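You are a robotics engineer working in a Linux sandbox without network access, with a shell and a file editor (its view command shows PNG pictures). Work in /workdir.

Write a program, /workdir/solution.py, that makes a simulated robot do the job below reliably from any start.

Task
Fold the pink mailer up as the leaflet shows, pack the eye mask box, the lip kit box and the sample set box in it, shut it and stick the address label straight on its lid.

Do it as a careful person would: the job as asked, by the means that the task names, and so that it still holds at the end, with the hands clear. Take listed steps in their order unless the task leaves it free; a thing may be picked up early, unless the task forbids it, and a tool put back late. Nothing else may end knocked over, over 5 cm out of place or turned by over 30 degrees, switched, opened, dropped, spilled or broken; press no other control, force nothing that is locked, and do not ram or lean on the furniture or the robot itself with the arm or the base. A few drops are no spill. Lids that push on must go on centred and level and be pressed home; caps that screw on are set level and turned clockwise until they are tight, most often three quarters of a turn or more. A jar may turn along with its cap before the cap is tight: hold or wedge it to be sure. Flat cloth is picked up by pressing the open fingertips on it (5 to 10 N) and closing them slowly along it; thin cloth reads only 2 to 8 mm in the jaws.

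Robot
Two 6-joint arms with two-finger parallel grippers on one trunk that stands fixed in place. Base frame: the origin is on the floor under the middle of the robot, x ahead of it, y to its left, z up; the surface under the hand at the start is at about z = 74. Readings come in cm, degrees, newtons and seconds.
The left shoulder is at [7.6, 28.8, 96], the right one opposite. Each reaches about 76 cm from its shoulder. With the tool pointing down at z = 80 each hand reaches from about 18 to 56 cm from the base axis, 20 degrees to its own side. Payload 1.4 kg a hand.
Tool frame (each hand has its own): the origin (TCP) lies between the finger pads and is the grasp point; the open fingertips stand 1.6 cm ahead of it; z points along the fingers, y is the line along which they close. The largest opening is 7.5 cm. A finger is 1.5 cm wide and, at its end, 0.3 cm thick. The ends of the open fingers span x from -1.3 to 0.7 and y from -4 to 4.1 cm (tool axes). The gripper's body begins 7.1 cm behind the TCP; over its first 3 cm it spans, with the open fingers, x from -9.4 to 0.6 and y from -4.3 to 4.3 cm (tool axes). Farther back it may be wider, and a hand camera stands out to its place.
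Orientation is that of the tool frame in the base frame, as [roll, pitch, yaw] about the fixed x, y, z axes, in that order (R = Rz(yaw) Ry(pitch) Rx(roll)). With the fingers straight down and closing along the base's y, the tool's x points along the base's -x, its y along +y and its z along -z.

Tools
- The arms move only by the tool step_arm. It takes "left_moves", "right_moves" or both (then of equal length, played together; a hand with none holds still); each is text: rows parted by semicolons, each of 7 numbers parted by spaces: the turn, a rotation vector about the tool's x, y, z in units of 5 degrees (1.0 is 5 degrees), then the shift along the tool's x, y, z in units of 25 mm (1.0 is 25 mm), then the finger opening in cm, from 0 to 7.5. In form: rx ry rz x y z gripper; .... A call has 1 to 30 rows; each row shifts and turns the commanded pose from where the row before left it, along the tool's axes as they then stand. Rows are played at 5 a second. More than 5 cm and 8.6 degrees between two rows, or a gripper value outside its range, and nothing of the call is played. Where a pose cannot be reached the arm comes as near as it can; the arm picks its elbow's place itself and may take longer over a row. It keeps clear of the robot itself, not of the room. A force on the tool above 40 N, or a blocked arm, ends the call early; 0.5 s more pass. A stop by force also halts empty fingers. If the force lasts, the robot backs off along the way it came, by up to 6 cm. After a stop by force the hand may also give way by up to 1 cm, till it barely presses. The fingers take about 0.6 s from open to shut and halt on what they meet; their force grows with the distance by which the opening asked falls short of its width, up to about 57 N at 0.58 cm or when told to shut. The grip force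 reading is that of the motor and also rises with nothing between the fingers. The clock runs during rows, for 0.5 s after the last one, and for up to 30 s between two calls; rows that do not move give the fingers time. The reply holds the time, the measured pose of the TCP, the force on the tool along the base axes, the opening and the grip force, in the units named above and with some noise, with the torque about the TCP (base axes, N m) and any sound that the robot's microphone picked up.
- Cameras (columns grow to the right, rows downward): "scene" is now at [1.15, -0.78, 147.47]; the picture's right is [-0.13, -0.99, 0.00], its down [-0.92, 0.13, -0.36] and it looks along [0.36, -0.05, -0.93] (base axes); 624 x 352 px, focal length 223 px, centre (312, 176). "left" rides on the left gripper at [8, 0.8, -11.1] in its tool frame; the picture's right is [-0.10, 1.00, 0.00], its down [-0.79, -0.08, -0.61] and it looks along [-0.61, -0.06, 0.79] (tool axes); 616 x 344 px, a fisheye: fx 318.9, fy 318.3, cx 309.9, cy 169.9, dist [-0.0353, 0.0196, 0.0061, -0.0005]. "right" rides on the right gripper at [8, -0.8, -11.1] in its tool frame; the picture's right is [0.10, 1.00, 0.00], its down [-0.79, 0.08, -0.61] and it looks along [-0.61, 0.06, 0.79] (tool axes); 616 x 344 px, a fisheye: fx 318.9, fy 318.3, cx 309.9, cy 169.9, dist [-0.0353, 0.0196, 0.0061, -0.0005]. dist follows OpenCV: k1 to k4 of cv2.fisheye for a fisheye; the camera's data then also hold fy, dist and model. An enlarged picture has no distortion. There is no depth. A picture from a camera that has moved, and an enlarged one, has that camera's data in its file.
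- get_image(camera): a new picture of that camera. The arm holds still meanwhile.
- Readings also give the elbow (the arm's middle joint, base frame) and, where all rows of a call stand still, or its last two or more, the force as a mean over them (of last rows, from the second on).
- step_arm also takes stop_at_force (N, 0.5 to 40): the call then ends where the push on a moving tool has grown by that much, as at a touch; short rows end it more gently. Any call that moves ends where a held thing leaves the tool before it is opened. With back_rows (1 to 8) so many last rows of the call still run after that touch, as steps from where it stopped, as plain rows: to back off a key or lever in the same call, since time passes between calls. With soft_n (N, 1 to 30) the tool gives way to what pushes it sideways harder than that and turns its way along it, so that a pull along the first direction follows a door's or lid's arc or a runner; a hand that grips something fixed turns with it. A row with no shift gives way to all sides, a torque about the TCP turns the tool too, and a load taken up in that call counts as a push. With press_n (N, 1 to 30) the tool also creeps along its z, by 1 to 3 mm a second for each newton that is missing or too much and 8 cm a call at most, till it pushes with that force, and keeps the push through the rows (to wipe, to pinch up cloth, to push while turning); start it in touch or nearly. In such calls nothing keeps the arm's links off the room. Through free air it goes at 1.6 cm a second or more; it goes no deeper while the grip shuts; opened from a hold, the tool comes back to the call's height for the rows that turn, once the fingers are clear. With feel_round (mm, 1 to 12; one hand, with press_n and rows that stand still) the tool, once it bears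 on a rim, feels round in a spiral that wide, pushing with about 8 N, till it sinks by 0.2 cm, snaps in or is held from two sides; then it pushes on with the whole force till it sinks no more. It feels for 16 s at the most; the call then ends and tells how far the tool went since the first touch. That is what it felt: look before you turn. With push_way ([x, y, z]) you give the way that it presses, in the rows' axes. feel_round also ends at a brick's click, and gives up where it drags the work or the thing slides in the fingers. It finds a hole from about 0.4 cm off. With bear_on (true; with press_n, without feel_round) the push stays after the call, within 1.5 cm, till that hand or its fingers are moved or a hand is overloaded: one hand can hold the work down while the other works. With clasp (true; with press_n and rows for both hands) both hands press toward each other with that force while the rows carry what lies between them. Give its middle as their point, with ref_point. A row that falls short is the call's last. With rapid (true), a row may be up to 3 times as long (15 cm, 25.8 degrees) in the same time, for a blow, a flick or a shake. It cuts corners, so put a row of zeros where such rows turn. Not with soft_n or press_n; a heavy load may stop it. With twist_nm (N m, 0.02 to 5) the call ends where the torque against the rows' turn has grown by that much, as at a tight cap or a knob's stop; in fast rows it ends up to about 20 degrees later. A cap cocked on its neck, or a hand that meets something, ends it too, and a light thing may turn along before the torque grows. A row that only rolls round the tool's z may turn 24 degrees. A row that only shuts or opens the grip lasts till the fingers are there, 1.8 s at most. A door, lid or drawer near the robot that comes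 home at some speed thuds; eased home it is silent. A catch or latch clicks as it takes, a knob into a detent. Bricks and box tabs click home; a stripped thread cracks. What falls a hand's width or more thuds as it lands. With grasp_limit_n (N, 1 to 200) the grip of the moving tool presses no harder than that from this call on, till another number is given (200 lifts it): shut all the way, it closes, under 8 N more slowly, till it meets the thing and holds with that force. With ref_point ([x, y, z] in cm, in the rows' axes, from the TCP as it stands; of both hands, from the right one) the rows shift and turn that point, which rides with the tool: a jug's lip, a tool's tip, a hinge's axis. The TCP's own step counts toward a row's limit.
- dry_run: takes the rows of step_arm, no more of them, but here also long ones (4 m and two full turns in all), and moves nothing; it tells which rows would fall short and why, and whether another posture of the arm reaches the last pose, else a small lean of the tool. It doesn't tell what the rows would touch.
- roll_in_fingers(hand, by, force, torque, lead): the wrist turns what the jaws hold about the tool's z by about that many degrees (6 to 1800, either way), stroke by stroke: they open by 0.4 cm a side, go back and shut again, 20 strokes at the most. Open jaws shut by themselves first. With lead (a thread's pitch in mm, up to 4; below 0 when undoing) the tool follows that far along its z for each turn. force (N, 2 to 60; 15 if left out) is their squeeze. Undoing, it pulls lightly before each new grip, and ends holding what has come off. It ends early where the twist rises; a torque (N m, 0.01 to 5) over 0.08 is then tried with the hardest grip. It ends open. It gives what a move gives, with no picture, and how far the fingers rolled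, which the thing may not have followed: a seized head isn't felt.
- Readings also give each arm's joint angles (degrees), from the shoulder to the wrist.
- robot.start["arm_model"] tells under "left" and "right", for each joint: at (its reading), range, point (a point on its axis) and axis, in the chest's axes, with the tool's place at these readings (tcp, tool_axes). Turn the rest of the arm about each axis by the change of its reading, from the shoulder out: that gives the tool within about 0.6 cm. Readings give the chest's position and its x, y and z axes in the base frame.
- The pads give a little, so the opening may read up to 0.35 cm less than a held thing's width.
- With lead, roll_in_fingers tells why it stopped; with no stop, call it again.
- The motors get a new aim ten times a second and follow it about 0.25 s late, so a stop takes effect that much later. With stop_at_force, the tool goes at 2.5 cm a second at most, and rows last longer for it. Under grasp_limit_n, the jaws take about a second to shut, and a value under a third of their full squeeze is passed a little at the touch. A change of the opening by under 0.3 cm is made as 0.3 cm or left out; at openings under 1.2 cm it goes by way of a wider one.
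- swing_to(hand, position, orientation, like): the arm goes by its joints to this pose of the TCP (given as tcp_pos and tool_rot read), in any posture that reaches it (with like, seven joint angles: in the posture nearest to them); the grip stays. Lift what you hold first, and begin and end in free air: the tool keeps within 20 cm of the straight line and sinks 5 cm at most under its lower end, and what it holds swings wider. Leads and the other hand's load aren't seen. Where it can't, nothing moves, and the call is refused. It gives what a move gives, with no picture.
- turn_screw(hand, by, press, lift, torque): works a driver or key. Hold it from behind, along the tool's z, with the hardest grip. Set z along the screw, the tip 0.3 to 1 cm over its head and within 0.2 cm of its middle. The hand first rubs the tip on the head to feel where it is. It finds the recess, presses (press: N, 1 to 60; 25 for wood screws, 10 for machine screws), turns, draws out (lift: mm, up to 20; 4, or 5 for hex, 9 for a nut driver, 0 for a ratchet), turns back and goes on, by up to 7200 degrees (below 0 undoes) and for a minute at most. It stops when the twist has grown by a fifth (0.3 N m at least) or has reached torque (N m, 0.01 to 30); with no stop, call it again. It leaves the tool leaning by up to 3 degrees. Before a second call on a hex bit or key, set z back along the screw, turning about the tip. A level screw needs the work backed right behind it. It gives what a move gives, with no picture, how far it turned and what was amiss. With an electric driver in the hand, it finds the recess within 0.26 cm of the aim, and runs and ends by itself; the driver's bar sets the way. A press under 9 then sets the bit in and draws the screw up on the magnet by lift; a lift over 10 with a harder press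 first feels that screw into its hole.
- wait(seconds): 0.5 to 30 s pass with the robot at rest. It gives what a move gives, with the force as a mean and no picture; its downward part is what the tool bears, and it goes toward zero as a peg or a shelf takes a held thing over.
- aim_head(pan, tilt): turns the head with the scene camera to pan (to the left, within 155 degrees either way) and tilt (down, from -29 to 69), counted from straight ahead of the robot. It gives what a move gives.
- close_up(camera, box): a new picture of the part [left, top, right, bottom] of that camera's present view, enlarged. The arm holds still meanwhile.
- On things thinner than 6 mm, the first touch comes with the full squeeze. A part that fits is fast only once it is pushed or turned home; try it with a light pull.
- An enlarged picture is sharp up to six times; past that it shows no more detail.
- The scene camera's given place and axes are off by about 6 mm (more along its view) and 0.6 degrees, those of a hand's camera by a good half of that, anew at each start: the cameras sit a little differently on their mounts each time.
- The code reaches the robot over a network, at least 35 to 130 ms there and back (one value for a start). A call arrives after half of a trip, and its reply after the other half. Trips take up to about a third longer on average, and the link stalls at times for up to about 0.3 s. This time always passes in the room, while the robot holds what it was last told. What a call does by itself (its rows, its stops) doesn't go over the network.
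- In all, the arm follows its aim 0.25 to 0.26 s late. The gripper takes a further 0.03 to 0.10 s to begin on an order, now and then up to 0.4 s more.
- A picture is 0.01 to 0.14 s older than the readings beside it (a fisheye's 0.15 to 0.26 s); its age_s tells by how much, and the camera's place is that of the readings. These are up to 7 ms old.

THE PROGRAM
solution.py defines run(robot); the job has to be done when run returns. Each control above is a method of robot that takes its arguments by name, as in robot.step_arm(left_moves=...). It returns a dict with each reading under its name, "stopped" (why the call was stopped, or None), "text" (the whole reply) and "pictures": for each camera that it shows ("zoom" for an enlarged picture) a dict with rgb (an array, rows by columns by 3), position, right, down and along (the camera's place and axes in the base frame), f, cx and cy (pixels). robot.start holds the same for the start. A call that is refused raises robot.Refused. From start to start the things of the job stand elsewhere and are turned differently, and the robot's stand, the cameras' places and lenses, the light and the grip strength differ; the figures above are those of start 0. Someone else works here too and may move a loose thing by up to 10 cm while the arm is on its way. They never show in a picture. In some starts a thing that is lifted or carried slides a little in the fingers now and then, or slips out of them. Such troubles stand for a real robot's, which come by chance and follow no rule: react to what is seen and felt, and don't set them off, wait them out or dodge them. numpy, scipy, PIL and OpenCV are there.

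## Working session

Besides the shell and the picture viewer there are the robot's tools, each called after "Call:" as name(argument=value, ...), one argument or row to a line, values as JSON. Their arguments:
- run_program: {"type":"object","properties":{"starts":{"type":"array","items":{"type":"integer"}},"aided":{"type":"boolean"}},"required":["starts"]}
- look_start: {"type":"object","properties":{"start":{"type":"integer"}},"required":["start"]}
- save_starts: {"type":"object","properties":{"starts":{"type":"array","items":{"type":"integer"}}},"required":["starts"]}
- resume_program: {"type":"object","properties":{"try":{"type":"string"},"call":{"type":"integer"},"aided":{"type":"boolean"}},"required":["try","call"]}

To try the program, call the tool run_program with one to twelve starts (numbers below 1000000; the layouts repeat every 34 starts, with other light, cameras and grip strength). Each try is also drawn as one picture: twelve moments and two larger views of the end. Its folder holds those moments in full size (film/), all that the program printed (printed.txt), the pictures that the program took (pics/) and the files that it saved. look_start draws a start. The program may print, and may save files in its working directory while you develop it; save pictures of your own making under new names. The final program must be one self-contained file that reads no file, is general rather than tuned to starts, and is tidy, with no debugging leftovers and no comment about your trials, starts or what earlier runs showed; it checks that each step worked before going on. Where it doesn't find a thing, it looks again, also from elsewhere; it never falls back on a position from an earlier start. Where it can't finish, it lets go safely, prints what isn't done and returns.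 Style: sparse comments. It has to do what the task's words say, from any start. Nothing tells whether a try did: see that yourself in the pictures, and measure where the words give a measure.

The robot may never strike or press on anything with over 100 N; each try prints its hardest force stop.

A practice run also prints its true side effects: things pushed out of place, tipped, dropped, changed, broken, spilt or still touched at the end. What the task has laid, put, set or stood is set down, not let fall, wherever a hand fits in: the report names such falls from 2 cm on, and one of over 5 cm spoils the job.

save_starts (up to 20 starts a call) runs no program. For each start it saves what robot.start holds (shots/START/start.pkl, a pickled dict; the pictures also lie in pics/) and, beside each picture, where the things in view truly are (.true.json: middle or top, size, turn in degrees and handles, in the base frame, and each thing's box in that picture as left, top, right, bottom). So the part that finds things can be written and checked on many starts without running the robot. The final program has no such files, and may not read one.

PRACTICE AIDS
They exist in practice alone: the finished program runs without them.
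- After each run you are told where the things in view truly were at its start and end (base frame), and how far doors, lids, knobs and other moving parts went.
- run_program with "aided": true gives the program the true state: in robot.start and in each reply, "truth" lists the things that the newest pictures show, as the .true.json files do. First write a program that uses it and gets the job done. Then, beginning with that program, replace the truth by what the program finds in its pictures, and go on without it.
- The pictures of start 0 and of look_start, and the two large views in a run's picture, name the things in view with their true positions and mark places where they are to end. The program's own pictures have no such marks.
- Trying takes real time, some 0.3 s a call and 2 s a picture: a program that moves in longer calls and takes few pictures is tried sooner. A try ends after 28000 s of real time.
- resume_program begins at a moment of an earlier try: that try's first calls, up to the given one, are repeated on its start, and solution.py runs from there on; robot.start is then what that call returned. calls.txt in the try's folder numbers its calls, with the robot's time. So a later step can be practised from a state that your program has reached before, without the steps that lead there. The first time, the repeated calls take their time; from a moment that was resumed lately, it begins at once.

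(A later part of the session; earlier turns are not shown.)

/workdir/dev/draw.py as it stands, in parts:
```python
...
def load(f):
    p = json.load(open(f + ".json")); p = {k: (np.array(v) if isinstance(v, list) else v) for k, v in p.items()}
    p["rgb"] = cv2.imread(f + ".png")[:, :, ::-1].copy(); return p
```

```bash
cd /workdir; ls; ls dev; cat dev/base.py
```

```text
dev
m1.png
m2.png
pics
runs
shots
solution.py
start0
base.py
calfit.pkl
draw.py
e1.py
fit.py
geo.py
mk.sh
model.py
mont.py
t.py
import numpy as np, cv2, json, pickle, time
from scipy.spatial.transform import Rotation as Rot

TABLE = 74.0
DOWN = np.diag([-1.0, 1.0, -1.0])
def rx(a): return Rot.from_euler("x", a, degrees=True).as_matrix()
def ry(a): return Rot.from_euler("y", a, degrees=True).as_matrix()
def rz(a): return Rot.from_euler("z", a, degrees=True).as_matrix()
def V(*a): return np.array(a, float)
def unit(v): return np.asarray(v, float) / np.linalg.norm(v)
def ori(heading, tilt=0.0, roll=0.0):
    return rz(heading) @ ry(-tilt) @ DOWN @ rz(roll)
def rpy(R): return Rot.from_matrix(R).as_euler("xyz", degrees=True)
def from_rpy(a): return Rot.from_euler("xyz", a, degrees=True).as_matrix()
def rotvec(R): return np.degrees(Rot.from_matrix(R).as_rotvec())
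def from_rotvec(v): return Rot.from_rotvec(np.radians(v)).as_matrix()

class Kin:
    USE = [0, 1, 3, 4, 5, 6]
    def __init__(s, m, chest=(0, 0, 96.0)):
        s.at = np.array(m["at"])[s.USE]
        s.lim = np.array(m["range"])[s.USE]
        s.pt = np.array(m["point"])[s.USE] + chest
        s.ax = np.array([unit(m["axis"][i]) for i in s.USE])
        s.p0 = np.array(m["tcp"]) + chest
        u, _, vt = np.linalg.svd(np.array(m["tool_axes"]).T)
        s.R0 = u @ vt
    def fk(s, q, full=False):
        R, t = np.eye(3), np.zeros(3)
        pts, axs = [], []
        for a, c, d in zip(s.ax, s.pt, np.radians(q - s.at)):
            pts.append(R @ c + t); axs.append(R @ a)
            Q = cv2.Rodrigues(a * d)[0]
            t = t + R @ (c - Q @ c); R = R @ Q
        if full: return R @ s.p0 + t, R @ s.R0, np.array(pts), np.array(axs)
        return R @ s.p0 + t, R @ s.R0
    def ik(s, p, R, q=None, margin=1.0):
        q = V(0, 30, 80, 50, 90, 0) if q is None else np.array(q, float)
        for _ in range(60):
            p1, R1, pts, axs = s.fk(q, True)
            e = np.r_[p - p1, 20 * cv2.Rodrigues(R @ R1.T)[0].ravel()]
            if np.linalg.norm(e) < 0.01: break
            J = np.r_[np.cross(axs, p1 - pts).T, 20 * axs.T]
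            d = np.degrees(np.linalg.solve(J.T @ J + 1.0 * np.eye(6), J.T @ e))
            d *= min(1, 25 / (np.abs(d).max() + 1e-9))
            q = np.clip(q + d, s.lim[:, 0] + margin, s.lim[:, 1] - margin)
        return q, float(np.linalg.norm(e))

class Bot:
    def __init__(s, robot):
        s.r = robot
        s.last = robot.start
        s.cmd, s.grip = {}, {}
        for h in ("left", "right"):
            s.cmd[h] = s.pose(h); s.grip[h] = s.last[h + "_opening"]
        s.grip = {h: float(np.clip(g, 0, 7.5)) for h, g in s.grip.items()}
    def pose(s, h):
        return np.array(s.last[h + "_tcp_pos"], float), from_rpy(s.last[h + "_tool_rot"])
    def force(s, h): return np.array(s.last[h + "_contact_force"])
    def rows(s, h, way, speed, turn):
        p, R = s.cmd[h]; g = s.grip[h]; out = []
        for w in way:
            p1 = p if w[0] is None else np.array(w[0], float)
            R1 = R if w[1] is None else w[1]
            g1 = g if len(w) < 3 or w[2] is None else w[2]
            v = rotvec(R.T @ R1)
            n = max(1, int(np.ceil(max(np.linalg.norm(p1 - p) / speed, np.linalg.norm(v) / turn) - 1e-6)))
            for i in range(1, n + 1):
                out.append((p + (p1 - p) * i / n, R @ from_rotvec(v * i / n), g1))
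            p, R, g = p1, R1, g1
        return out
    def move(s, left=None, right=None, speed=3.0, turn=8.0, **kw):
        ways = {h: s.rows(h, w, speed, turn) for h, w in (("left", left), ("right", right)) if w}
        n = max(map(len, ways.values()))
        for h in ways: ways[h] += [ways[h][-1]] * (n - len(ways[h]))
        for k in range(0, n, 30):
            args = {}
            for h, w in ways.items():
                p, R = s.cmd[h]; t = []
                for p1, R1, g in w[k:k + 30]:
                    t.append(" ".join("%.4f" % x for x in np.r_[rotvec(R.T @ R1) / 5, R.T @ (p1 - p) / 2.5, g]))
                    p, R = p1, R1
                s.cmd[h] = (p, R); s.grip[h] = g
                args[h + "_moves"] = "; ".join(t)
            s.last = s.r.step_arm(**args, **kw)
            note(s.last)
            if s.last["stopped"]: break
        return s.last
    def show(s, tag=""):
        for h in ("left", "right"):
            p, R = s.pose(h); pc, Rc = s.cmd[h]
            print(tag, h, p.round(2), "err", (p - pc).round(2), rotvec(R @ Rc.T).round(1), "F", s.force(h), "open", s.last[h + "_opening"], "q", s.last[h + "_joint angles"], s.last["stopped"] or "")

def project(pic, P):
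    d = np.asarray(P, float) - pic["position"]
    x, y, z = d @ pic["right"], d @ pic["down"], d @ pic["along"]
    if pic.get("model") == "fisheye":
        r = np.hypot(x, y) + 1e-9; t = np.arctan2(r, z); k = pic["dist"]
        td = t * (1 + t**2 * (k[0] + t**2 * (k[1] + t**2 * (k[2] + t**2 * k[3]))))
        return np.stack([pic["cx"] + pic["f"] * td * x / r, pic["cy"] + pic["fy"] * td * y / r], -1)
    return np.stack([pic["cx"] + pic["f"] * x / z, pic["cy"] + pic["f"] * y / z], -1)
def zoom(robot, cam, P, half):
    c = project(cam, P); w = cam["f"] * half / np.dot(np.array(P) - cam["position"], cam["along"])
    return robot.close_up(camera="scene", box=[int(c[0] - w), int(c[1] - w * 352 / 624), int(c[0] + w), int(c[1] + w * 352 / 624)])
TIP = V(0, 0, 1.6)
def at(tip, R, g=None, off=TIP): return (np.asarray(tip, float) - R @ off, R, g)
def tip(b, h, off=TIP):
    p, R = b.pose(h); return p + R @ off
def angles(r):
    out = {}
    for t in r.get("truth", {}).get("things", []) if isinstance(r.get("truth"), dict) else r.get("truth", []):
        if "now" in t: out[t["name"][12:]] = t["now"]
        if t["name"] == "pink mailer": out["M"] = (t["centre"], t["yaw"], t["tilt"])
    return out
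def look(b, P, half=22, tag=""):
    r = zoom(b.r, b.r.start["pictures"]["scene"] if not hasattr(b, "cam") else b.cam, P, half)
    print("LOOK", tag, {k: v for k, v in angles(r).items() if k == "M" or abs(v) > 0.5})
    return r
def sh(b, h, tag=""):
    p, R = b.pose(h); pc, Rc = b.cmd[h]
    print(tag, h, "tip", tip(b, h).round(2), "err", (p + R @ TIP - pc - Rc @ TIP).round(2), "F", b.force(h), "open", b.last[h + "_opening"], b.last["stopped"] or "")
Z = V(0, 0, 1)
def blade(n, th, s):
    n = unit(n); t = np.radians(th)
    z = -np.cos(t) * Z + np.sin(t) * n; y = s * (np.cos(t) * n + np.sin(t) * Z)
    return np.c_[np.cross(y, z), y, z]
def cs(a): return np.cos(np.radians(a)), np.sin(np.radians(a))

STD = ("time_s", "left_", "right_", "left joints", "right joints", "chest", "head pan")
def note(r):
    for l in r["text"].split("\n"):
        if not l.startswith(STD): print("   NOTE", l[:400])
def hand(b, h, tag=""):
    r = b.r.get_image(camera=h)
    print("HAND", tag, {k: v for k, v in angles(r).items() if k == "M" or abs(v) > 0.5})
    return r
```

```bash
cd /workdir; cat dev/model.py; cat dev/fit.py; cat dev/draw.py; cat dev/e1.py; cat dev/mk.sh dev/mont.py
```

```text
# Mailer model. Flat coordinates: u along the floor, v towards the lid, z up from the table.
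CARD = 0.3
def _panels():
    ear = [(8.98, 6.25), (14.1, 6.25), (14.42, 6.6), (14.42, 10.4), (12.0, 11.72), (8.98, 11.98)]
    wing = [(8.18, 12.4), (9.3, 12.7), (10.4, 13.35), (11.5, 14.35), (12.5, 15.7), (13.5, 17.3), (13.5, 21.25), (8.18, 23.0)]
    flip = lambda poly, a, b: [(a * u, b * v) for u, v in poly]
    half = lambda poly: poly + flip(poly, -1, 1)[::-1]
    out = {"floor": (None, (0, 0), (1, 0), half([(9.33, -5.9), (9.33, 5.9)])),
           "front": ("floor", (0, -5.9), (-1, 0), half([(9.0, -5.9), (9.0, -12.12), (1.05, -12.12), (0.85, -11.5), (0.35, -11.1)])),
           "back": ("floor", (0, 5.9), (1, 0), half([(9.0, 5.9), (9.0, 12.19)])),
           "lid": ("back", (0, 12.19), (1, 0), half([(8.18, 12.19), (8.18, 23.64)])),
           "tuck": ("lid", (0, 23.64), (1, 0), half([(7.72, 23.64), (7.72, 27.3), (7.55, 28.1), (7.1, 28.75), (6.5, 29.17), (5.7, 29.32)]))}
    for side, k in (("R", 1), ("L", -1)):
        axis = (0, -k)
        out["outer" + side] = ("floor", (9.33 * k, 0), axis, flip([(9.33, -6.0), (15.63, -6.0), (15.63, 6.0), (9.33, 6.0)], k, 1))
        out["top" + side] = ("outer" + side, (15.63 * k, 0), axis, flip([(15.63, -5.6), (16.31, -5.6), (16.31, 5.6), (15.63, 5.6)], k, 1))
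        out["inner" + side] = ("top" + side, (16.31 * k, 0), axis, flip([(16.31, -5.6), (22.42, -5.3), (22.42, 5.3), (16.31, 5.6)], k, 1))
        out["earF" + side] = ("front", (8.98 * k, 0), axis, flip(ear, k, -1))
        out["earB" + side] = ("back", (8.98 * k, 0), axis, flip(ear, k, 1))
        out["wing" + side] = ("lid", (8.18 * k, 0), axis, flip(wing, k, 1))
    return out
PANELS = _panels()
NAMES = list(PANELS)
HINGES = NAMES[1:]
SLOTS = [[(a * u, b * v) for u, v in ((8.42, 1.85), (8.88, 1.85), (8.88, 4.3), (8.42, 4.3))] for a in (1, -1) for b in (1, -1)]

def _layout():
    ids = np.full((1000, 1000), -1, np.int8)
    px = lambda poly: np.round((np.array(poly) + (25, 15)) * 20 * 16).astype(np.int32)
    for i, n in enumerate(NAMES):
        mask = np.zeros(ids.shape, np.uint8)
        cv2.fillPoly(mask, [px(PANELS[n][3])], 1, shift=4)
        ids[mask > 0] = i
    return ids
LAYOUT = _layout()
def panel_at(uv):
    c = np.clip(np.round((uv + (25, 15)) * 20), 0, 999).astype(int)
    return LAYOUT[c[..., 1], c[..., 0]]

def _edge_samples(step=0.6):
    rows = []
    for i, n in enumerate(NAMES):
        poly = np.array(PANELS[n][3])
        for a, b in zip(poly, np.roll(poly, -1, 0)):
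            count = max(1, int(np.linalg.norm(b - a) / step))
            out = unit([(b - a)[1], (a - b)[0]])
            for t in (np.arange(count) + 0.5) / count:
                p = a + (b - a) * t
                o = out if panel_at(p - 0.15 * out) == i else -out
                other = int(panel_at(p + 0.12 * o))
                joined = other >= 0 and (PANELS[NAMES[other]][0] == n or PANELS[n][0] == NAMES[other])
                rows.append((i, *p, *o, other if joined else -1))
    return np.array(rows)
EDGES = _edge_samples()

def hinge_frames(angles):
    """Pose of every panel in the mailer's frame: X = R @ flat + t."""
    frames = {"floor": (np.eye(3), np.zeros(3))}
    for n in HINGES:
        parent, point, axis, _ = PANELS[n]
        c = V(*point, CARD / 2)
        Q = cv2.Rodrigues(V(*axis, 0) * np.radians(angles.get(n, 0.0)))[0]
        R, t = frames[parent]
        frames[n] = (R @ Q, t + R @ (c - Q @ c))
    return np.array([frames[n][0] for n in NAMES]), np.array([frames[n][1] for n in NAMES])

def first_hit(frames, eye, points, skip=None):
    """Along the rays from eye through points: the nearest panel and its range (1 at the point)."""
    Rs, ts = frames
    e = np.einsum("kji,kj->ki", Rs, eye - ts)
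    d = np.einsum("kji,nj->kni", Rs, points - eye)
    with np.errstate(divide="ignore", invalid="ignore"):
        lam = np.nan_to_num((CARD / 2 - e[:, None, 2]) / d[..., 2], nan=-1, posinf=-1, neginf=-1)
    hit = (panel_at(e[:, None, :2] + lam[..., None] * d[..., :2]) == np.arange(len(NAMES))[:, None]) & (lam > 0)
    if skip is not None:
        hit[skip, np.arange(len(points))] = False
    lam = np.where(hit, lam, np.inf)
    best = lam.min(0)
    return np.where(np.isfinite(best), lam.argmin(0), -1), best

class View:
    """A picture prepared for edge search."""
    def __init__(self, pic):
        self.pic = pic
        self.eye = np.asarray(pic["position"], float)
        rgb = cv2.GaussianBlur(pic["rgb"].astype(np.float32), (0, 0), 0.8) + 6
        self.light = np.log(rgb[..., 1])
        self.red = np.log(rgb[..., 0]) - self.light
        self.blue = np.log(rgb[..., 2]) - self.light
        self.size = V(rgb.shape[1], rgb.shape[0])
    def px(self, P): return project(self.pic, P) - 0.5
    def sample(self, image, px):
        px = px.astype(np.float32)
        return cv2.remap(image, px[..., 0], px[..., 1], cv2.INTER_LINEAR, borderMode=cv2.BORDER_REPLICATE)

class Mailer:
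    def __init__(self, R, t, angles=None):
        self.R, self.t, self.angles = R, np.array(t, float), dict(angles or {})
    def frames(self):
        Rs, ts = hinge_frames(self.angles)
        return self.R @ Rs, ts @ self.R.T + self.t
    def __call__(self, u, v, z=0.0): return self.t + self.R @ V(u, v, z)
    def local(self, P): return (np.asarray(P) - self.t) @ self.R
    @property
    def yaw(self): return float(np.degrees(np.arctan2(self.R[1, 0], self.R[0, 0])))
    def shifted(self, d, free):
        angles = dict(self.angles)
        for n, a in zip(free, d[6:]): angles[n] = angles.get(n, 0.0) + a
        return Mailer(from_rotvec(d[3:6]) @ self.R, self.t + d[:3], angles)

def edge_matches(view, m, reach):
    """Visible model edges and where the picture shows them, within reach (cm)."""
    Rs, ts = frames = m.frames()
    k = EDGES[:, 0].astype(int); other = EDGES[:, 5].astype(int)
    facing = np.sign(np.einsum("ki,ki->k", Rs[:, :, 2], view.eye - ts))
    flat = np.c_[EDGES[:, 1:3], CARD / 2 * (1 + facing[k])]
    outward = np.c_[EDGES[:, 3:5], np.zeros(len(k))]
    place = lambda f: np.einsum("nij,nj->ni", Rs[k], f) + ts[k]
    P = place(flat)
    px = view.px(P)
    along = view.px(place(flat + 0.1 * np.cross(outward, Z))) - px
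    normal = along[:, ::-1] * (1, -1) / (np.linalg.norm(along, axis=1)[:, None] + 1e-9)
    normal *= np.sign(np.einsum("ni,ni->n", normal, view.px(place(flat + 0.1 * outward)) - px))[:, None]
    sight = P - view.eye
    dist = np.linalg.norm(sight, axis=1)
    slant = np.abs(np.einsum("ni,ni->n", Rs[k][:, :, 2], sight)) / dist
    ok = (px > 3).all(1) & (px < view.size - 4).all(1) & (sight @ view.pic["along"] > 3) & (slant > 0.12)
    ok &= first_hit(frames, view.eye, place(flat - 0.15 * outward), k)[1] > 1 - 0.25 / dist
    across = np.cross(sight, np.einsum("nij,nj->ni", Rs[k], np.cross(outward, Z)))
    across /= np.linalg.norm(across, axis=1)[:, None] + 1e-9
    across *= np.sign(np.einsum("ni,ni->n", view.px(P + 0.1 * across) - px, normal))[:, None]
    behind = np.maximum(*[first_hit(frames, view.eye, P + s * across, k)[0] for s in (0.35, 0.7)])
    ok &= behind < 0
    idx = np.flatnonzero(ok)
    if not len(idx): return None
    scale = view.pic["f"] / dist[idx]
    span = np.clip(reach * scale, 2.5, 45)
    n = int(span.max()) + 6
    steps = np.arange(-n, n + 1)
    line = px[idx, None] + steps[None, :, None] * normal[idx, None]
    red, light = view.sample(view.red, line), view.sample(view.light, line)
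    inside = (line > 0).all(2) & (line < view.size - 1).all(2)
    w = 4
    drop = red[:, :-2 * w] - red[:, 2 * w:]
    slope = red[:, w - 1:-w - 1] - red[:, w + 1:len(steps) - w + 1]
    darker = light[:, :-2 * w] - light[:, 2 * w:]
    s = steps[w:-w]
    good = (drop > 0.14) & (darker < 0.45) & (darker > -0.45) & (np.abs(s) <= span[:, None]) & inside[:, :-2 * w] & inside[:, 2 * w:]
    score = np.where(good, slope * np.exp(-0.5 * (s / span[:, None]) ** 2), 0)
    j = np.clip(score.argmax(1), 1, len(s) - 2); r = np.arange(len(idx))
    a, b, c = slope[r, j - 1], slope[r, j], slope[r, j + 1]
    found = (score[r, j] > 0.03) & (b >= a) & (b >= c)
    offset = s[j] + np.clip(0.5 * (a - c) / np.minimum(a - 2 * b + c, -1e-6), -0.5, 0.5)
    idx2 = idx[found]
    return dict(k=k[idx2], flat=flat[idx2], normal=normal[idx2], scale=scale[found],
                target=px[idx2] + offset[found, None] * normal[idx2], tried=len(idx))

def fit_mailer(views, start, sigma, free=None, reaches=(2.5, 1.8, 1.2, 0.8, 0.5, 0.35)):
    """Refine pose and free hinges; sigma: prior spread of shift (cm) and turn (deg)."""
    free = free or {}
    names = list(free)
    spread = np.r_[sigma, [free[n] for n in names]]
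    d = np.zeros(len(spread))
    for reach in reaches:
        found = [(v, e) for v in views for e in [edge_matches(v, start.shifted(d, names), reach)] if e and len(e["k"])]
        if not found: return start, dict(n=0, share=0.0, rms=9.0, sd=spread)
        def residual(x):
            Rs, ts = start.shifted(x, names).frames()
            return np.concatenate([np.einsum("ni,ni->n", v.px(np.einsum("nij,nj->ni", Rs[e["k"]], e["flat"]) + ts[e["k"]]) - e["target"], e["normal"]) for v, e in found])
        scale = np.concatenate([e["scale"] for _, e in found])
        noise = np.hypot(1.5, 0.12 * scale)
        cut = np.maximum(0.35 * reach * scale, 1.2)
        r = residual(d)
        J = np.stack([(residual(d + 0.02 * e) - r) / 0.02 for e in np.eye(len(d))], 1)
        step = np.zeros(len(d))
        for _ in range(6):
            w = 1 / (1 + ((r + J @ step) / cut) ** 2) ** 2 / noise**2
            H = J.T @ (J * w[:, None]) + np.diag(spread**-2.0)
            step = -np.linalg.solve(H, J.T @ (w * r) + d / spread**2)
        d = d + step
    r = residual(d)
    close = np.abs(r) < np.maximum(1.5, 0.15 * scale)
    info = dict(n=int(close.sum()), share=close.sum() / sum(e["tried"] for _, e in found),
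                rms=float(np.sqrt(np.mean(r[close] ** 2))) if close.any() else 9.0, sd=np.sqrt(np.diag(np.linalg.inv(H))))
    return start.shifted(d, names), info

def draw(pic, m, color=(0, 255, 0), im=None, k=1):
    if im is None: im = cv2.resize(np.ascontiguousarray(pic["rgb"][:, :, ::-1]), None, fx=k, fy=k)
    Rs, ts = m.frames()
    for i, n in enumerate(NAMES):
        poly = np.array(PANELS[n][3]); pts = np.concatenate([np.linspace(a, b, 8) for a, b in zip(poly, np.roll(poly, -1, 0))])
        P = np.c_[pts, np.full(len(pts), 0.15)] @ Rs[i].T + ts[i]
        if ((P - pic["position"]) @ pic["along"]).min() < 0.5: continue
        cv2.polylines(im, [np.round((project(pic, P) * k - 0.5) * 8).astype(np.int32)], True, color, 1, cv2.LINE_AA, 3)
    return im
def sheet(ims, cols, name, size=(624, 352)):
    ims = [cv2.resize(i, size, interpolation=cv2.INTER_AREA) for i in ims]
    ims += [ims[0] * 0] * (-len(ims) % cols)
    cv2.imwrite(name, np.vstack([np.hstack(ims[i:i + cols]) for i in range(0, len(ims), cols)]))
def load(f):
    p = json.load(open(f + ".json")); p = {k: (np.array(v) if isinstance(v, list) else v) for k, v in p.items()}
    p["rgb"] = cv2.imread(f + ".png")[:, :, ::-1].copy(); return p
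def run(robot):
    b=Bot(robot)
    T=[t for t in robot.start["truth"] if t["name"]=="pink mailer"][0] if isinstance(robot.start["truth"],list) else [t for t in robot.start["truth"]["things"] if t["name"]=="pink mailer"][0]
    C=V(*T["centre"][:2],74); A=rz(T["yaw"])
    rng=np.random.default_rng(1); out=[]
    for h,k in (("right",1),("left",-1)):
        K=Kin(robot.start["arm_model"][h]); other="left" if k==1 else "right"
        b.move(**{other:[(V(30,40*k,100),ori(0),7.5)], h:[(V(33,-15*k,97),ori(20*k,10),7.5)]})
        n=0
        while n<22:
            P=C+A@V(rng.uniform(-6,16)*k,rng.uniform(-8,12),rng.uniform(5,14))
            az=np.degrees(np.arctan2(P[1]+30*k,P[0]-6))
            R=ori(az+rng.uniform(-50,50),rng.uniform(0,45),rng.uniform(-90,90))
            q,e=K.ik(P,R,margin=6)
            if e>0.1 or (P-R[:,2]*18)[0]<23 or (P+R@V(9,0,-11))[2]<80 or abs(q[5])>85: continue
            n+=1
            b.move(**{h:[(P,R,7.5 if n%2 else 0)]+[(None,None)]*2}); b.cmd[h]=b.cmd[h]
            r=robot.get_image(camera=h)
            out.append(dict(h=h,cmd=b.cmd[h],pose=b.pose(h),q=b.last[h+"_joint angles"],pic=r["pictures"][h],text=b.last["text"]))
            if n%4==0:
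                d=V(*rng.normal(size=2),0); d=unit(d)*3
                for sgn in (1,-1):
                    b.move(**{h:[(P+sgn*d,R),(P,R)]+[(None,None)]*2},speed=1)
                    r=robot.get_image(camera=h)
                    out.append(dict(h=h,cmd=b.cmd[h],pose=b.pose(h),q=b.last[h+"_joint angles"],pic=r["pictures"][h],text=b.last["text"]))
    pickle.dump((robot.start,out),open("cal.pkl","wb"))
#!/bin/bash
cd /workdir; cat "$@" > solution.py
import sys,glob,os
from PIL import Image, ImageDraw
# usage: mont.py out cols scale files...
out,cols,sc=sys.argv[1],int(sys.argv[2]),float(sys.argv[3]); fs=sys.argv[4:]
w,h=int(624*sc),int(352*sc)
W=Image.new('RGB',(w*cols,h*((len(fs)+cols-1)//cols)))
for i,f in enumerate(fs):
    im=Image.open(f).convert('RGB'); k=min(w/im.width,h/im.height); im=im.resize((int(im.width*k),int(im.height*k)),Image.LANCZOS)
    ImageDraw.Draw(im).text((3,3),os.path.basename(f)[:-4],fill=(255,255,0))
    W.paste(im,(w*(i%cols),h*(i//cols)))
W.save(out)
```

View /workdir/start0/pics/000_scene.png

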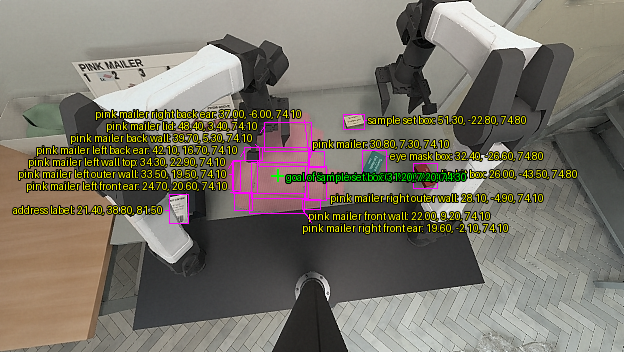

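```bash
cd /workdir; ls runs; ls runs/014*/ runs/014*/film | head -50; ls pics | head; ls shots/4 shots/4/pics; python3 -c "
import json;d=json.load(open('shots/4/pics/'+sorted(__import__('os').listdir('shots/4/pics'))[-1]));print(json.dumps(d)[:3000])"
```

```text
003_start4
004_start4
005_start4
006_start4
007_start4
008_start4
009_start13
010_start13
011_start13
012_start13
013_start13
014_start4
015_start13
015_start15
runs/014_start4/:
calls.txt
film
film.png
pics
printed.txt
solution.py

runs/014_start4/film:
00_0s.png
01_6s.png
02_13s.png
03_13s.png
04_18s.png
05_24s.png
06_31s.png
07_37s.png
08_44s.png
09_44s.png
10_55s.png
11_55s.png
shots/4:
pics
start.pkl

shots/4/pics:
000_left.json
000_left.png
000_left.true.json
000_right.json
000_right.png
000_right.true.json
000_scene.json
000_scene.png
000_scene.true.json
{"time_s": 0.0, "things": [{"name": "pink mailer", "centre": [36.6, -5.0, 74.1], "size": [18.6, 11.8, 0.3], "yaw": -91.0, "tilt": 0, "foot_top_z": [74.0, 74.3], "box": [287, 175, 346, 212]}, {"name": "eye mask box", "centre": [46.0, -43.1, 74.8], "size": [9.2, 5.2, 1.6], "yaw": -52.0, "tilt": 0, "foot_top_z": [74.0, 75.6], "box": [403, 159, 423, 170]}, {"name": "pink mailer inside", "top": [37.0, -5.0, 74.3], "size": [14.2, 9.1], "yaw": -91.0}, {"name": "lip kit box", "centre": [29.1, -38.5, 74.8], "size": [8.2, 4.2, 1.7], "yaw": -45.0, "tilt": 0, "foot_top_z": [74.0, 75.7], "box": [408, 188, 433, 215]}, {"name": "sample set box", "centre": [51.3, -26.4, 74.8], "size": [7.0, 4.6, 1.7], "yaw": 76.0, "tilt": 0, "foot_top_z": [74.0, 75.7], "box": [358, 143, 379, 157]}, {"name": "address label", "centre": [39.3, 32.5, 81.5], "size": [7.0, 9.5, 0.0], "yaw": -111.0, "tilt": 0, "foot_top_z": [81.4, 81.6], "box": [177, 173, 211, 205]}, {"name": "pink mailer right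 inner wall", "centre": [36.3, -24.4, 74.1], "handles": [[36.3, -26.8, 74.1]], "moves": "turns", "axis": [-1.0, 0.02, 0.0], "pivot": [36.4, -21.3, 74.1], "now": 0.0, "shut_open": [90.0, 0.0], "box": [361, 173, 385, 204]}, {"name": "label feeder", "centre": [42.6, 31.2, 77.7], "size": [12.0, 11.8, 7.5], "yaw": -111.0, "tilt": 0, "foot_top_z": [74.0, 81.5], "box": [176, 160, 231, 206]}, {"name": "pink mailer right wall top", "centre": [36.4, -21.0, 74.1], "moves": "turns", "axis": [-1.0, 0.02, 0.0], "pivot": [36.4, -20.7, 74.1], "now": 0.0, "shut_open": [90.0, 0.0], "box": [359, 174, 367, 204]}, {"name": "pink mailer right front ear", "centre": [27.5, -16.5, 74.1], "handles": [[27.9, -18.6, 74.1]], "moves": "turns", "axis": [-1.0, 0.02, 0.0], "pivot": [27.4, -13.9, 74.1], "now": -0.0, "shut_open": [90.0, 0.0], "box": [346, 206, 365, 225]}, {"name": "pink mailer right outer wall", "centre": [36.4, -17.5, 74.1], "moves": "turns", "axis": [-1.0, 0.02, 0.0], "pivot": [36.5, -14.4, 74.1], "now": -0.0, "shut_open": [90.0, 0.0], "box": [341, 173, 366, 207]}, {"name": "pink mailer right back ear", "centre": [45.4, -16.8, 74.1], "handles": [[44.9, -18.9, 74.1]], "moves": "turns", "axis": [-1.0, 0.02, 0.0], "pivot": [45.6, -14.2, 74.1], "now": 0.0, "shut_open": [90.0, 0.0], "box": [337, 160, 355, 175]}, {"name": "pink mailer front wall", "centre": [27.6, -4.9, 74.1], "moves": "turns", "axis": [0.02, 1.0, 0.0], "pivot": [30.7, -4.9, 74.1], "now": 0.0, "shut_open": [90.0, 0.0], "box": [290, 207, 348, 231]}, {"name": "pink mailer left inner wall", "centre": [37.0, 14.4, 74.1], "handles": [[37.0, 16.7, 74.1]], "moves": "turns", "axis": [1.0, -0.02, 0.0], "pivot": [36.9, 11.3, 74.1], "now": 0.0, "shut_open": [90.0, 0.0], "box": [248, 183, 268, 215]}, {"name": "mailer leaflet", "centre":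 [63.4, 36.2, 87.3], "size": [42.0, 19.3, 26.5], "yaw": -90.0, "tilt": 0, "foot_top_z": [74.0, 100.5], "box": [93, 68, 256, 167]}, {"name": "pink mailer left wall top", "centre": [36.9, 11.0, 74.1], "moves": "turns", "axis": [1.0, 
```

```bash
cd /workdir; cat runs/014_start4/solution.py | sed -n '/^def run/,$p'; cat runs/014_start4/printed.txt | cut -c1-220 | head -60; ls runs/014_start4/pics | head -40; ls runs/003_start4/pics
```

```text
def run(robot):
    b=Bot(robot)
    C=V(36.6,-5,74); A=rz(-91)
    def M(u,v,z): return C+A@V(u,v,z)
    RL=ori(-45,20)
    b.move(left=[at(M(-8,0,12),RL,0),at(M(-8,0,2),RL,0)], right=[at(M(24,0,12),DOWN,0)])
    b.move(left=[at(M(-8,0,-2),RL,0)],speed=0.7); sh(b,"left")
    g=5; RR=rx(30)@DOWN; off=V(0,-g/2,1.6)
    def go(*pts,speed=0.5):
        b.move(right=[at(M(u,0,z),RR,g,off) for u,z in pts],speed=speed)
        t=tip(b,"right",off); print(np.round(pts[-1],1),(A.T@(t-C)).round(2),b.force("right"),b.last["stopped"] or "")
    def see(tag=""): look(b,M(14,0,3),20,tag)
    go((24,5),(24,1.5),speed=3)
    go((24,0))
    go((21.0,0))
    go((21.0,1.6),speed=0.25)
    go((20.5,3),(19.5,4.5)); see()
    go((18,5)); see()
    go((26,4),speed=2); see("rel")
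    g=0; off=TIP
    def arc(a,r=5.0): c,s=cs(a); return (9.33+r*c+0.3*s,0.3+r*s-0.3*c)
    go((26,0.2),(18,0.2),speed=1); see()
    for top in (60,90,120,150):
        go(*[arc(a) for a in range(10,top+1,10)],speed=1.5)
        see(f"at {top}")
        go(*[arc(a) for a in range(top,0,-10)],speed=1.5)
        see("released")
    robot.wait(seconds=10)
    see("waited")
 left tip [36.8   2.77 74.51] err [ 0.06 -0.23  2.51] F [-4.   4.  14.9] open 0.0 
[24.   1.5] [24.03  0.27  1.92] [0.3 0.5 0.8] 
[24  0] [24.05  0.17  0.39] [-0.6  1.3  2.1] 
[21.  0.] [22.49  0.43  0.39] [ 1.6 -4.4  4.9] 
[21.   1.6] [22.21  0.28  0.92] [ 1.1 -2.4 -0.1] 
[19.5  4.5] [21.5   0.23  3.6 ] [-0.2 -4.9  1. ] 
LOOK  {'M': ([36.7, -5.0, 74.1], -91.0, 0), 'right inner wall': 9.0, 'right wall top': 9.4, 'right outer wall': 5.0}
[18  5] [20.77  0.26  4.1 ] [ 0.  -7.2  2. ] 
LOOK  {'M': ([36.7, -5.0, 74.1], -91.0, 0), 'right inner wall': 17.9, 'right wall top': 16.9}
[26  4] [26.19 -0.14  4.03] [-1.7  1.1  0.7] 
LOOK rel {'M': ([36.7, -5.0, 74.1], -91.0, 0), 'right inner wall': 3.4, 'right wall top': 2.3}
[18.   0.2] [22.02  0.56  0.32] [  0.  -13.8  11.7] 
LOOK  {'M': ([36.7, -5.0, 74.2], -91.0, 0), 'right inner wall': 3.4, 'right wall top': 2.0}
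[12.1  4.5] [16.14  0.29  3.  ] [ 0.4 -8.6  2.7] 
LOOK at 60 {'M': ([37.6, 0.1, 74.1], -94.0, 0), 'right inner wall': 15.3, 'right wall top': 13.7, 'left front ear': 0.6}
[14.3  0.9] [17.01  0.3   0.44] [-0.3 -6.9  5.9] 
LOOK released {'M': ([37.6, 0.1, 74.1], -94.0, 0), 'right inner wall': 3.6, 'right wall top': 2.2, 'left front ear': 0.6}
[9.6 5.3] [13.42  0.22  4.25] [  0.8 -11.2   5.7] 
LOOK at 90 {'M': ([37.9, 1.8, 74.1], -95.0, 0), 'right inner wall': 26.5, 'right wall top': 16.4}
[14.3  0.9] [15.28  0.23  1.01] [ 0.1 -1.6  1.8] 
LOOK released {'M': ([37.9, 1.8, 74.1], -95.0, 0), 'right inner wall': 8.0, 'right wall top': 2.4}
[7.1 4.8] [8.22 0.19 4.87] [ 0.4 -1.9  2. ] 
LOOK at 120 {'M': ([37.9, 1.8, 74.1], -95.0, 0), 'right inner wall': 86.0, 'right wall top': 16.5, 'right outer wall': 3.7}
[14.3  0.9] [14.47  0.23  1.18] [-0.1  0.   0.5] 
LOOK released {'M': ([37.9, 1.8, 74.1], -95.0, 0), 'right inner wall': 42.0, 'right wall top': 5.2}
[5.1 3.1] [ 6.15 -0.51  3.21] [-1.1 -2.9  0.9] 
LOOK at 150 {'M': ([37.9, 1.8, 74.1], -95.0, 0), 'right inner wall': 130.3, 'right wall top': 14.4, 'right outer wall': 1.9}
[14.3  0.9] [14.38  0.3   1.3 ] [-0.3 -0.4  1. ] 
LOOK released {'M': ([37.9, 1.8, 74.1], -95.0, 0), 'right inner wall': 67.2, 'right wall top': 5.2}
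LOOK waited {'M': ([37.9, 1.8, 74.1], -95.0, 0), 'right inner wall': 67.2, 'right wall top': 5.2}
000_left.json
000_left.png
000_right.json
000_right.png
000_scene.json
000_scene.png
010_zoom.json
010_zoom.png
012_zoom.json
012_zoom.png
015_zoom.json
015_zoom.png
017_zoom.json
017_zoom.png
020_zoom.json
020_zoom.png
022_zoom.json
022_zoom.png
024_zoom.json
024_zoom.png
027_zoom.json
027_zoom.png
029_zoom.json
029_zoom.png
032_zoom.json
032_zoom.png
034_zoom.json
034_zoom.png
037_zoom.json
037_zoom.png
040_zoom.json
040_zoom.png
000_left.json
000_left.png
000_right.json
000_right.png
000_scene.json
000_scene.png
001_zoom.json
001_zoom.png
002_zoom.json
002_zoom.png
003_zoom.json
003_zoom.png
004_zoom.json
004_zoom.png
005_zoom.json
005_zoom.png
006_zoom.json
006_zoom.png
007_zoom.json
007_zoom.png
009_scene.json
009_scene.png
```

View /workdir/runs/014_start4/film.png

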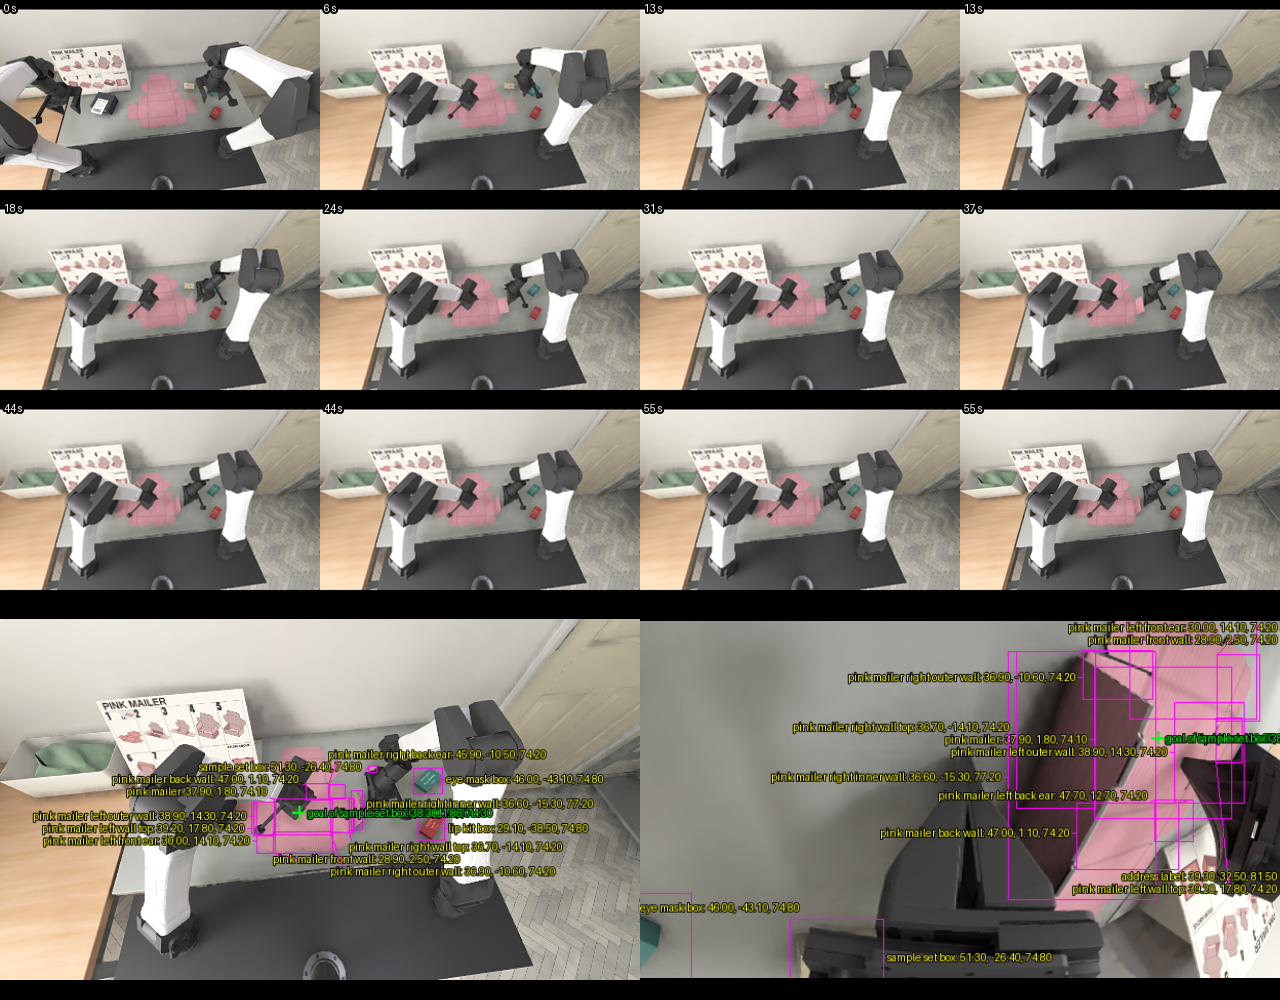

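```bash
cd /workdir; python3 dev/mont.py m1.png 2 1.0 runs/003_start4/pics/00[1-7]_zoom.png runs/003_start4/pics/009_scene.png
```

```text
(no output)
```

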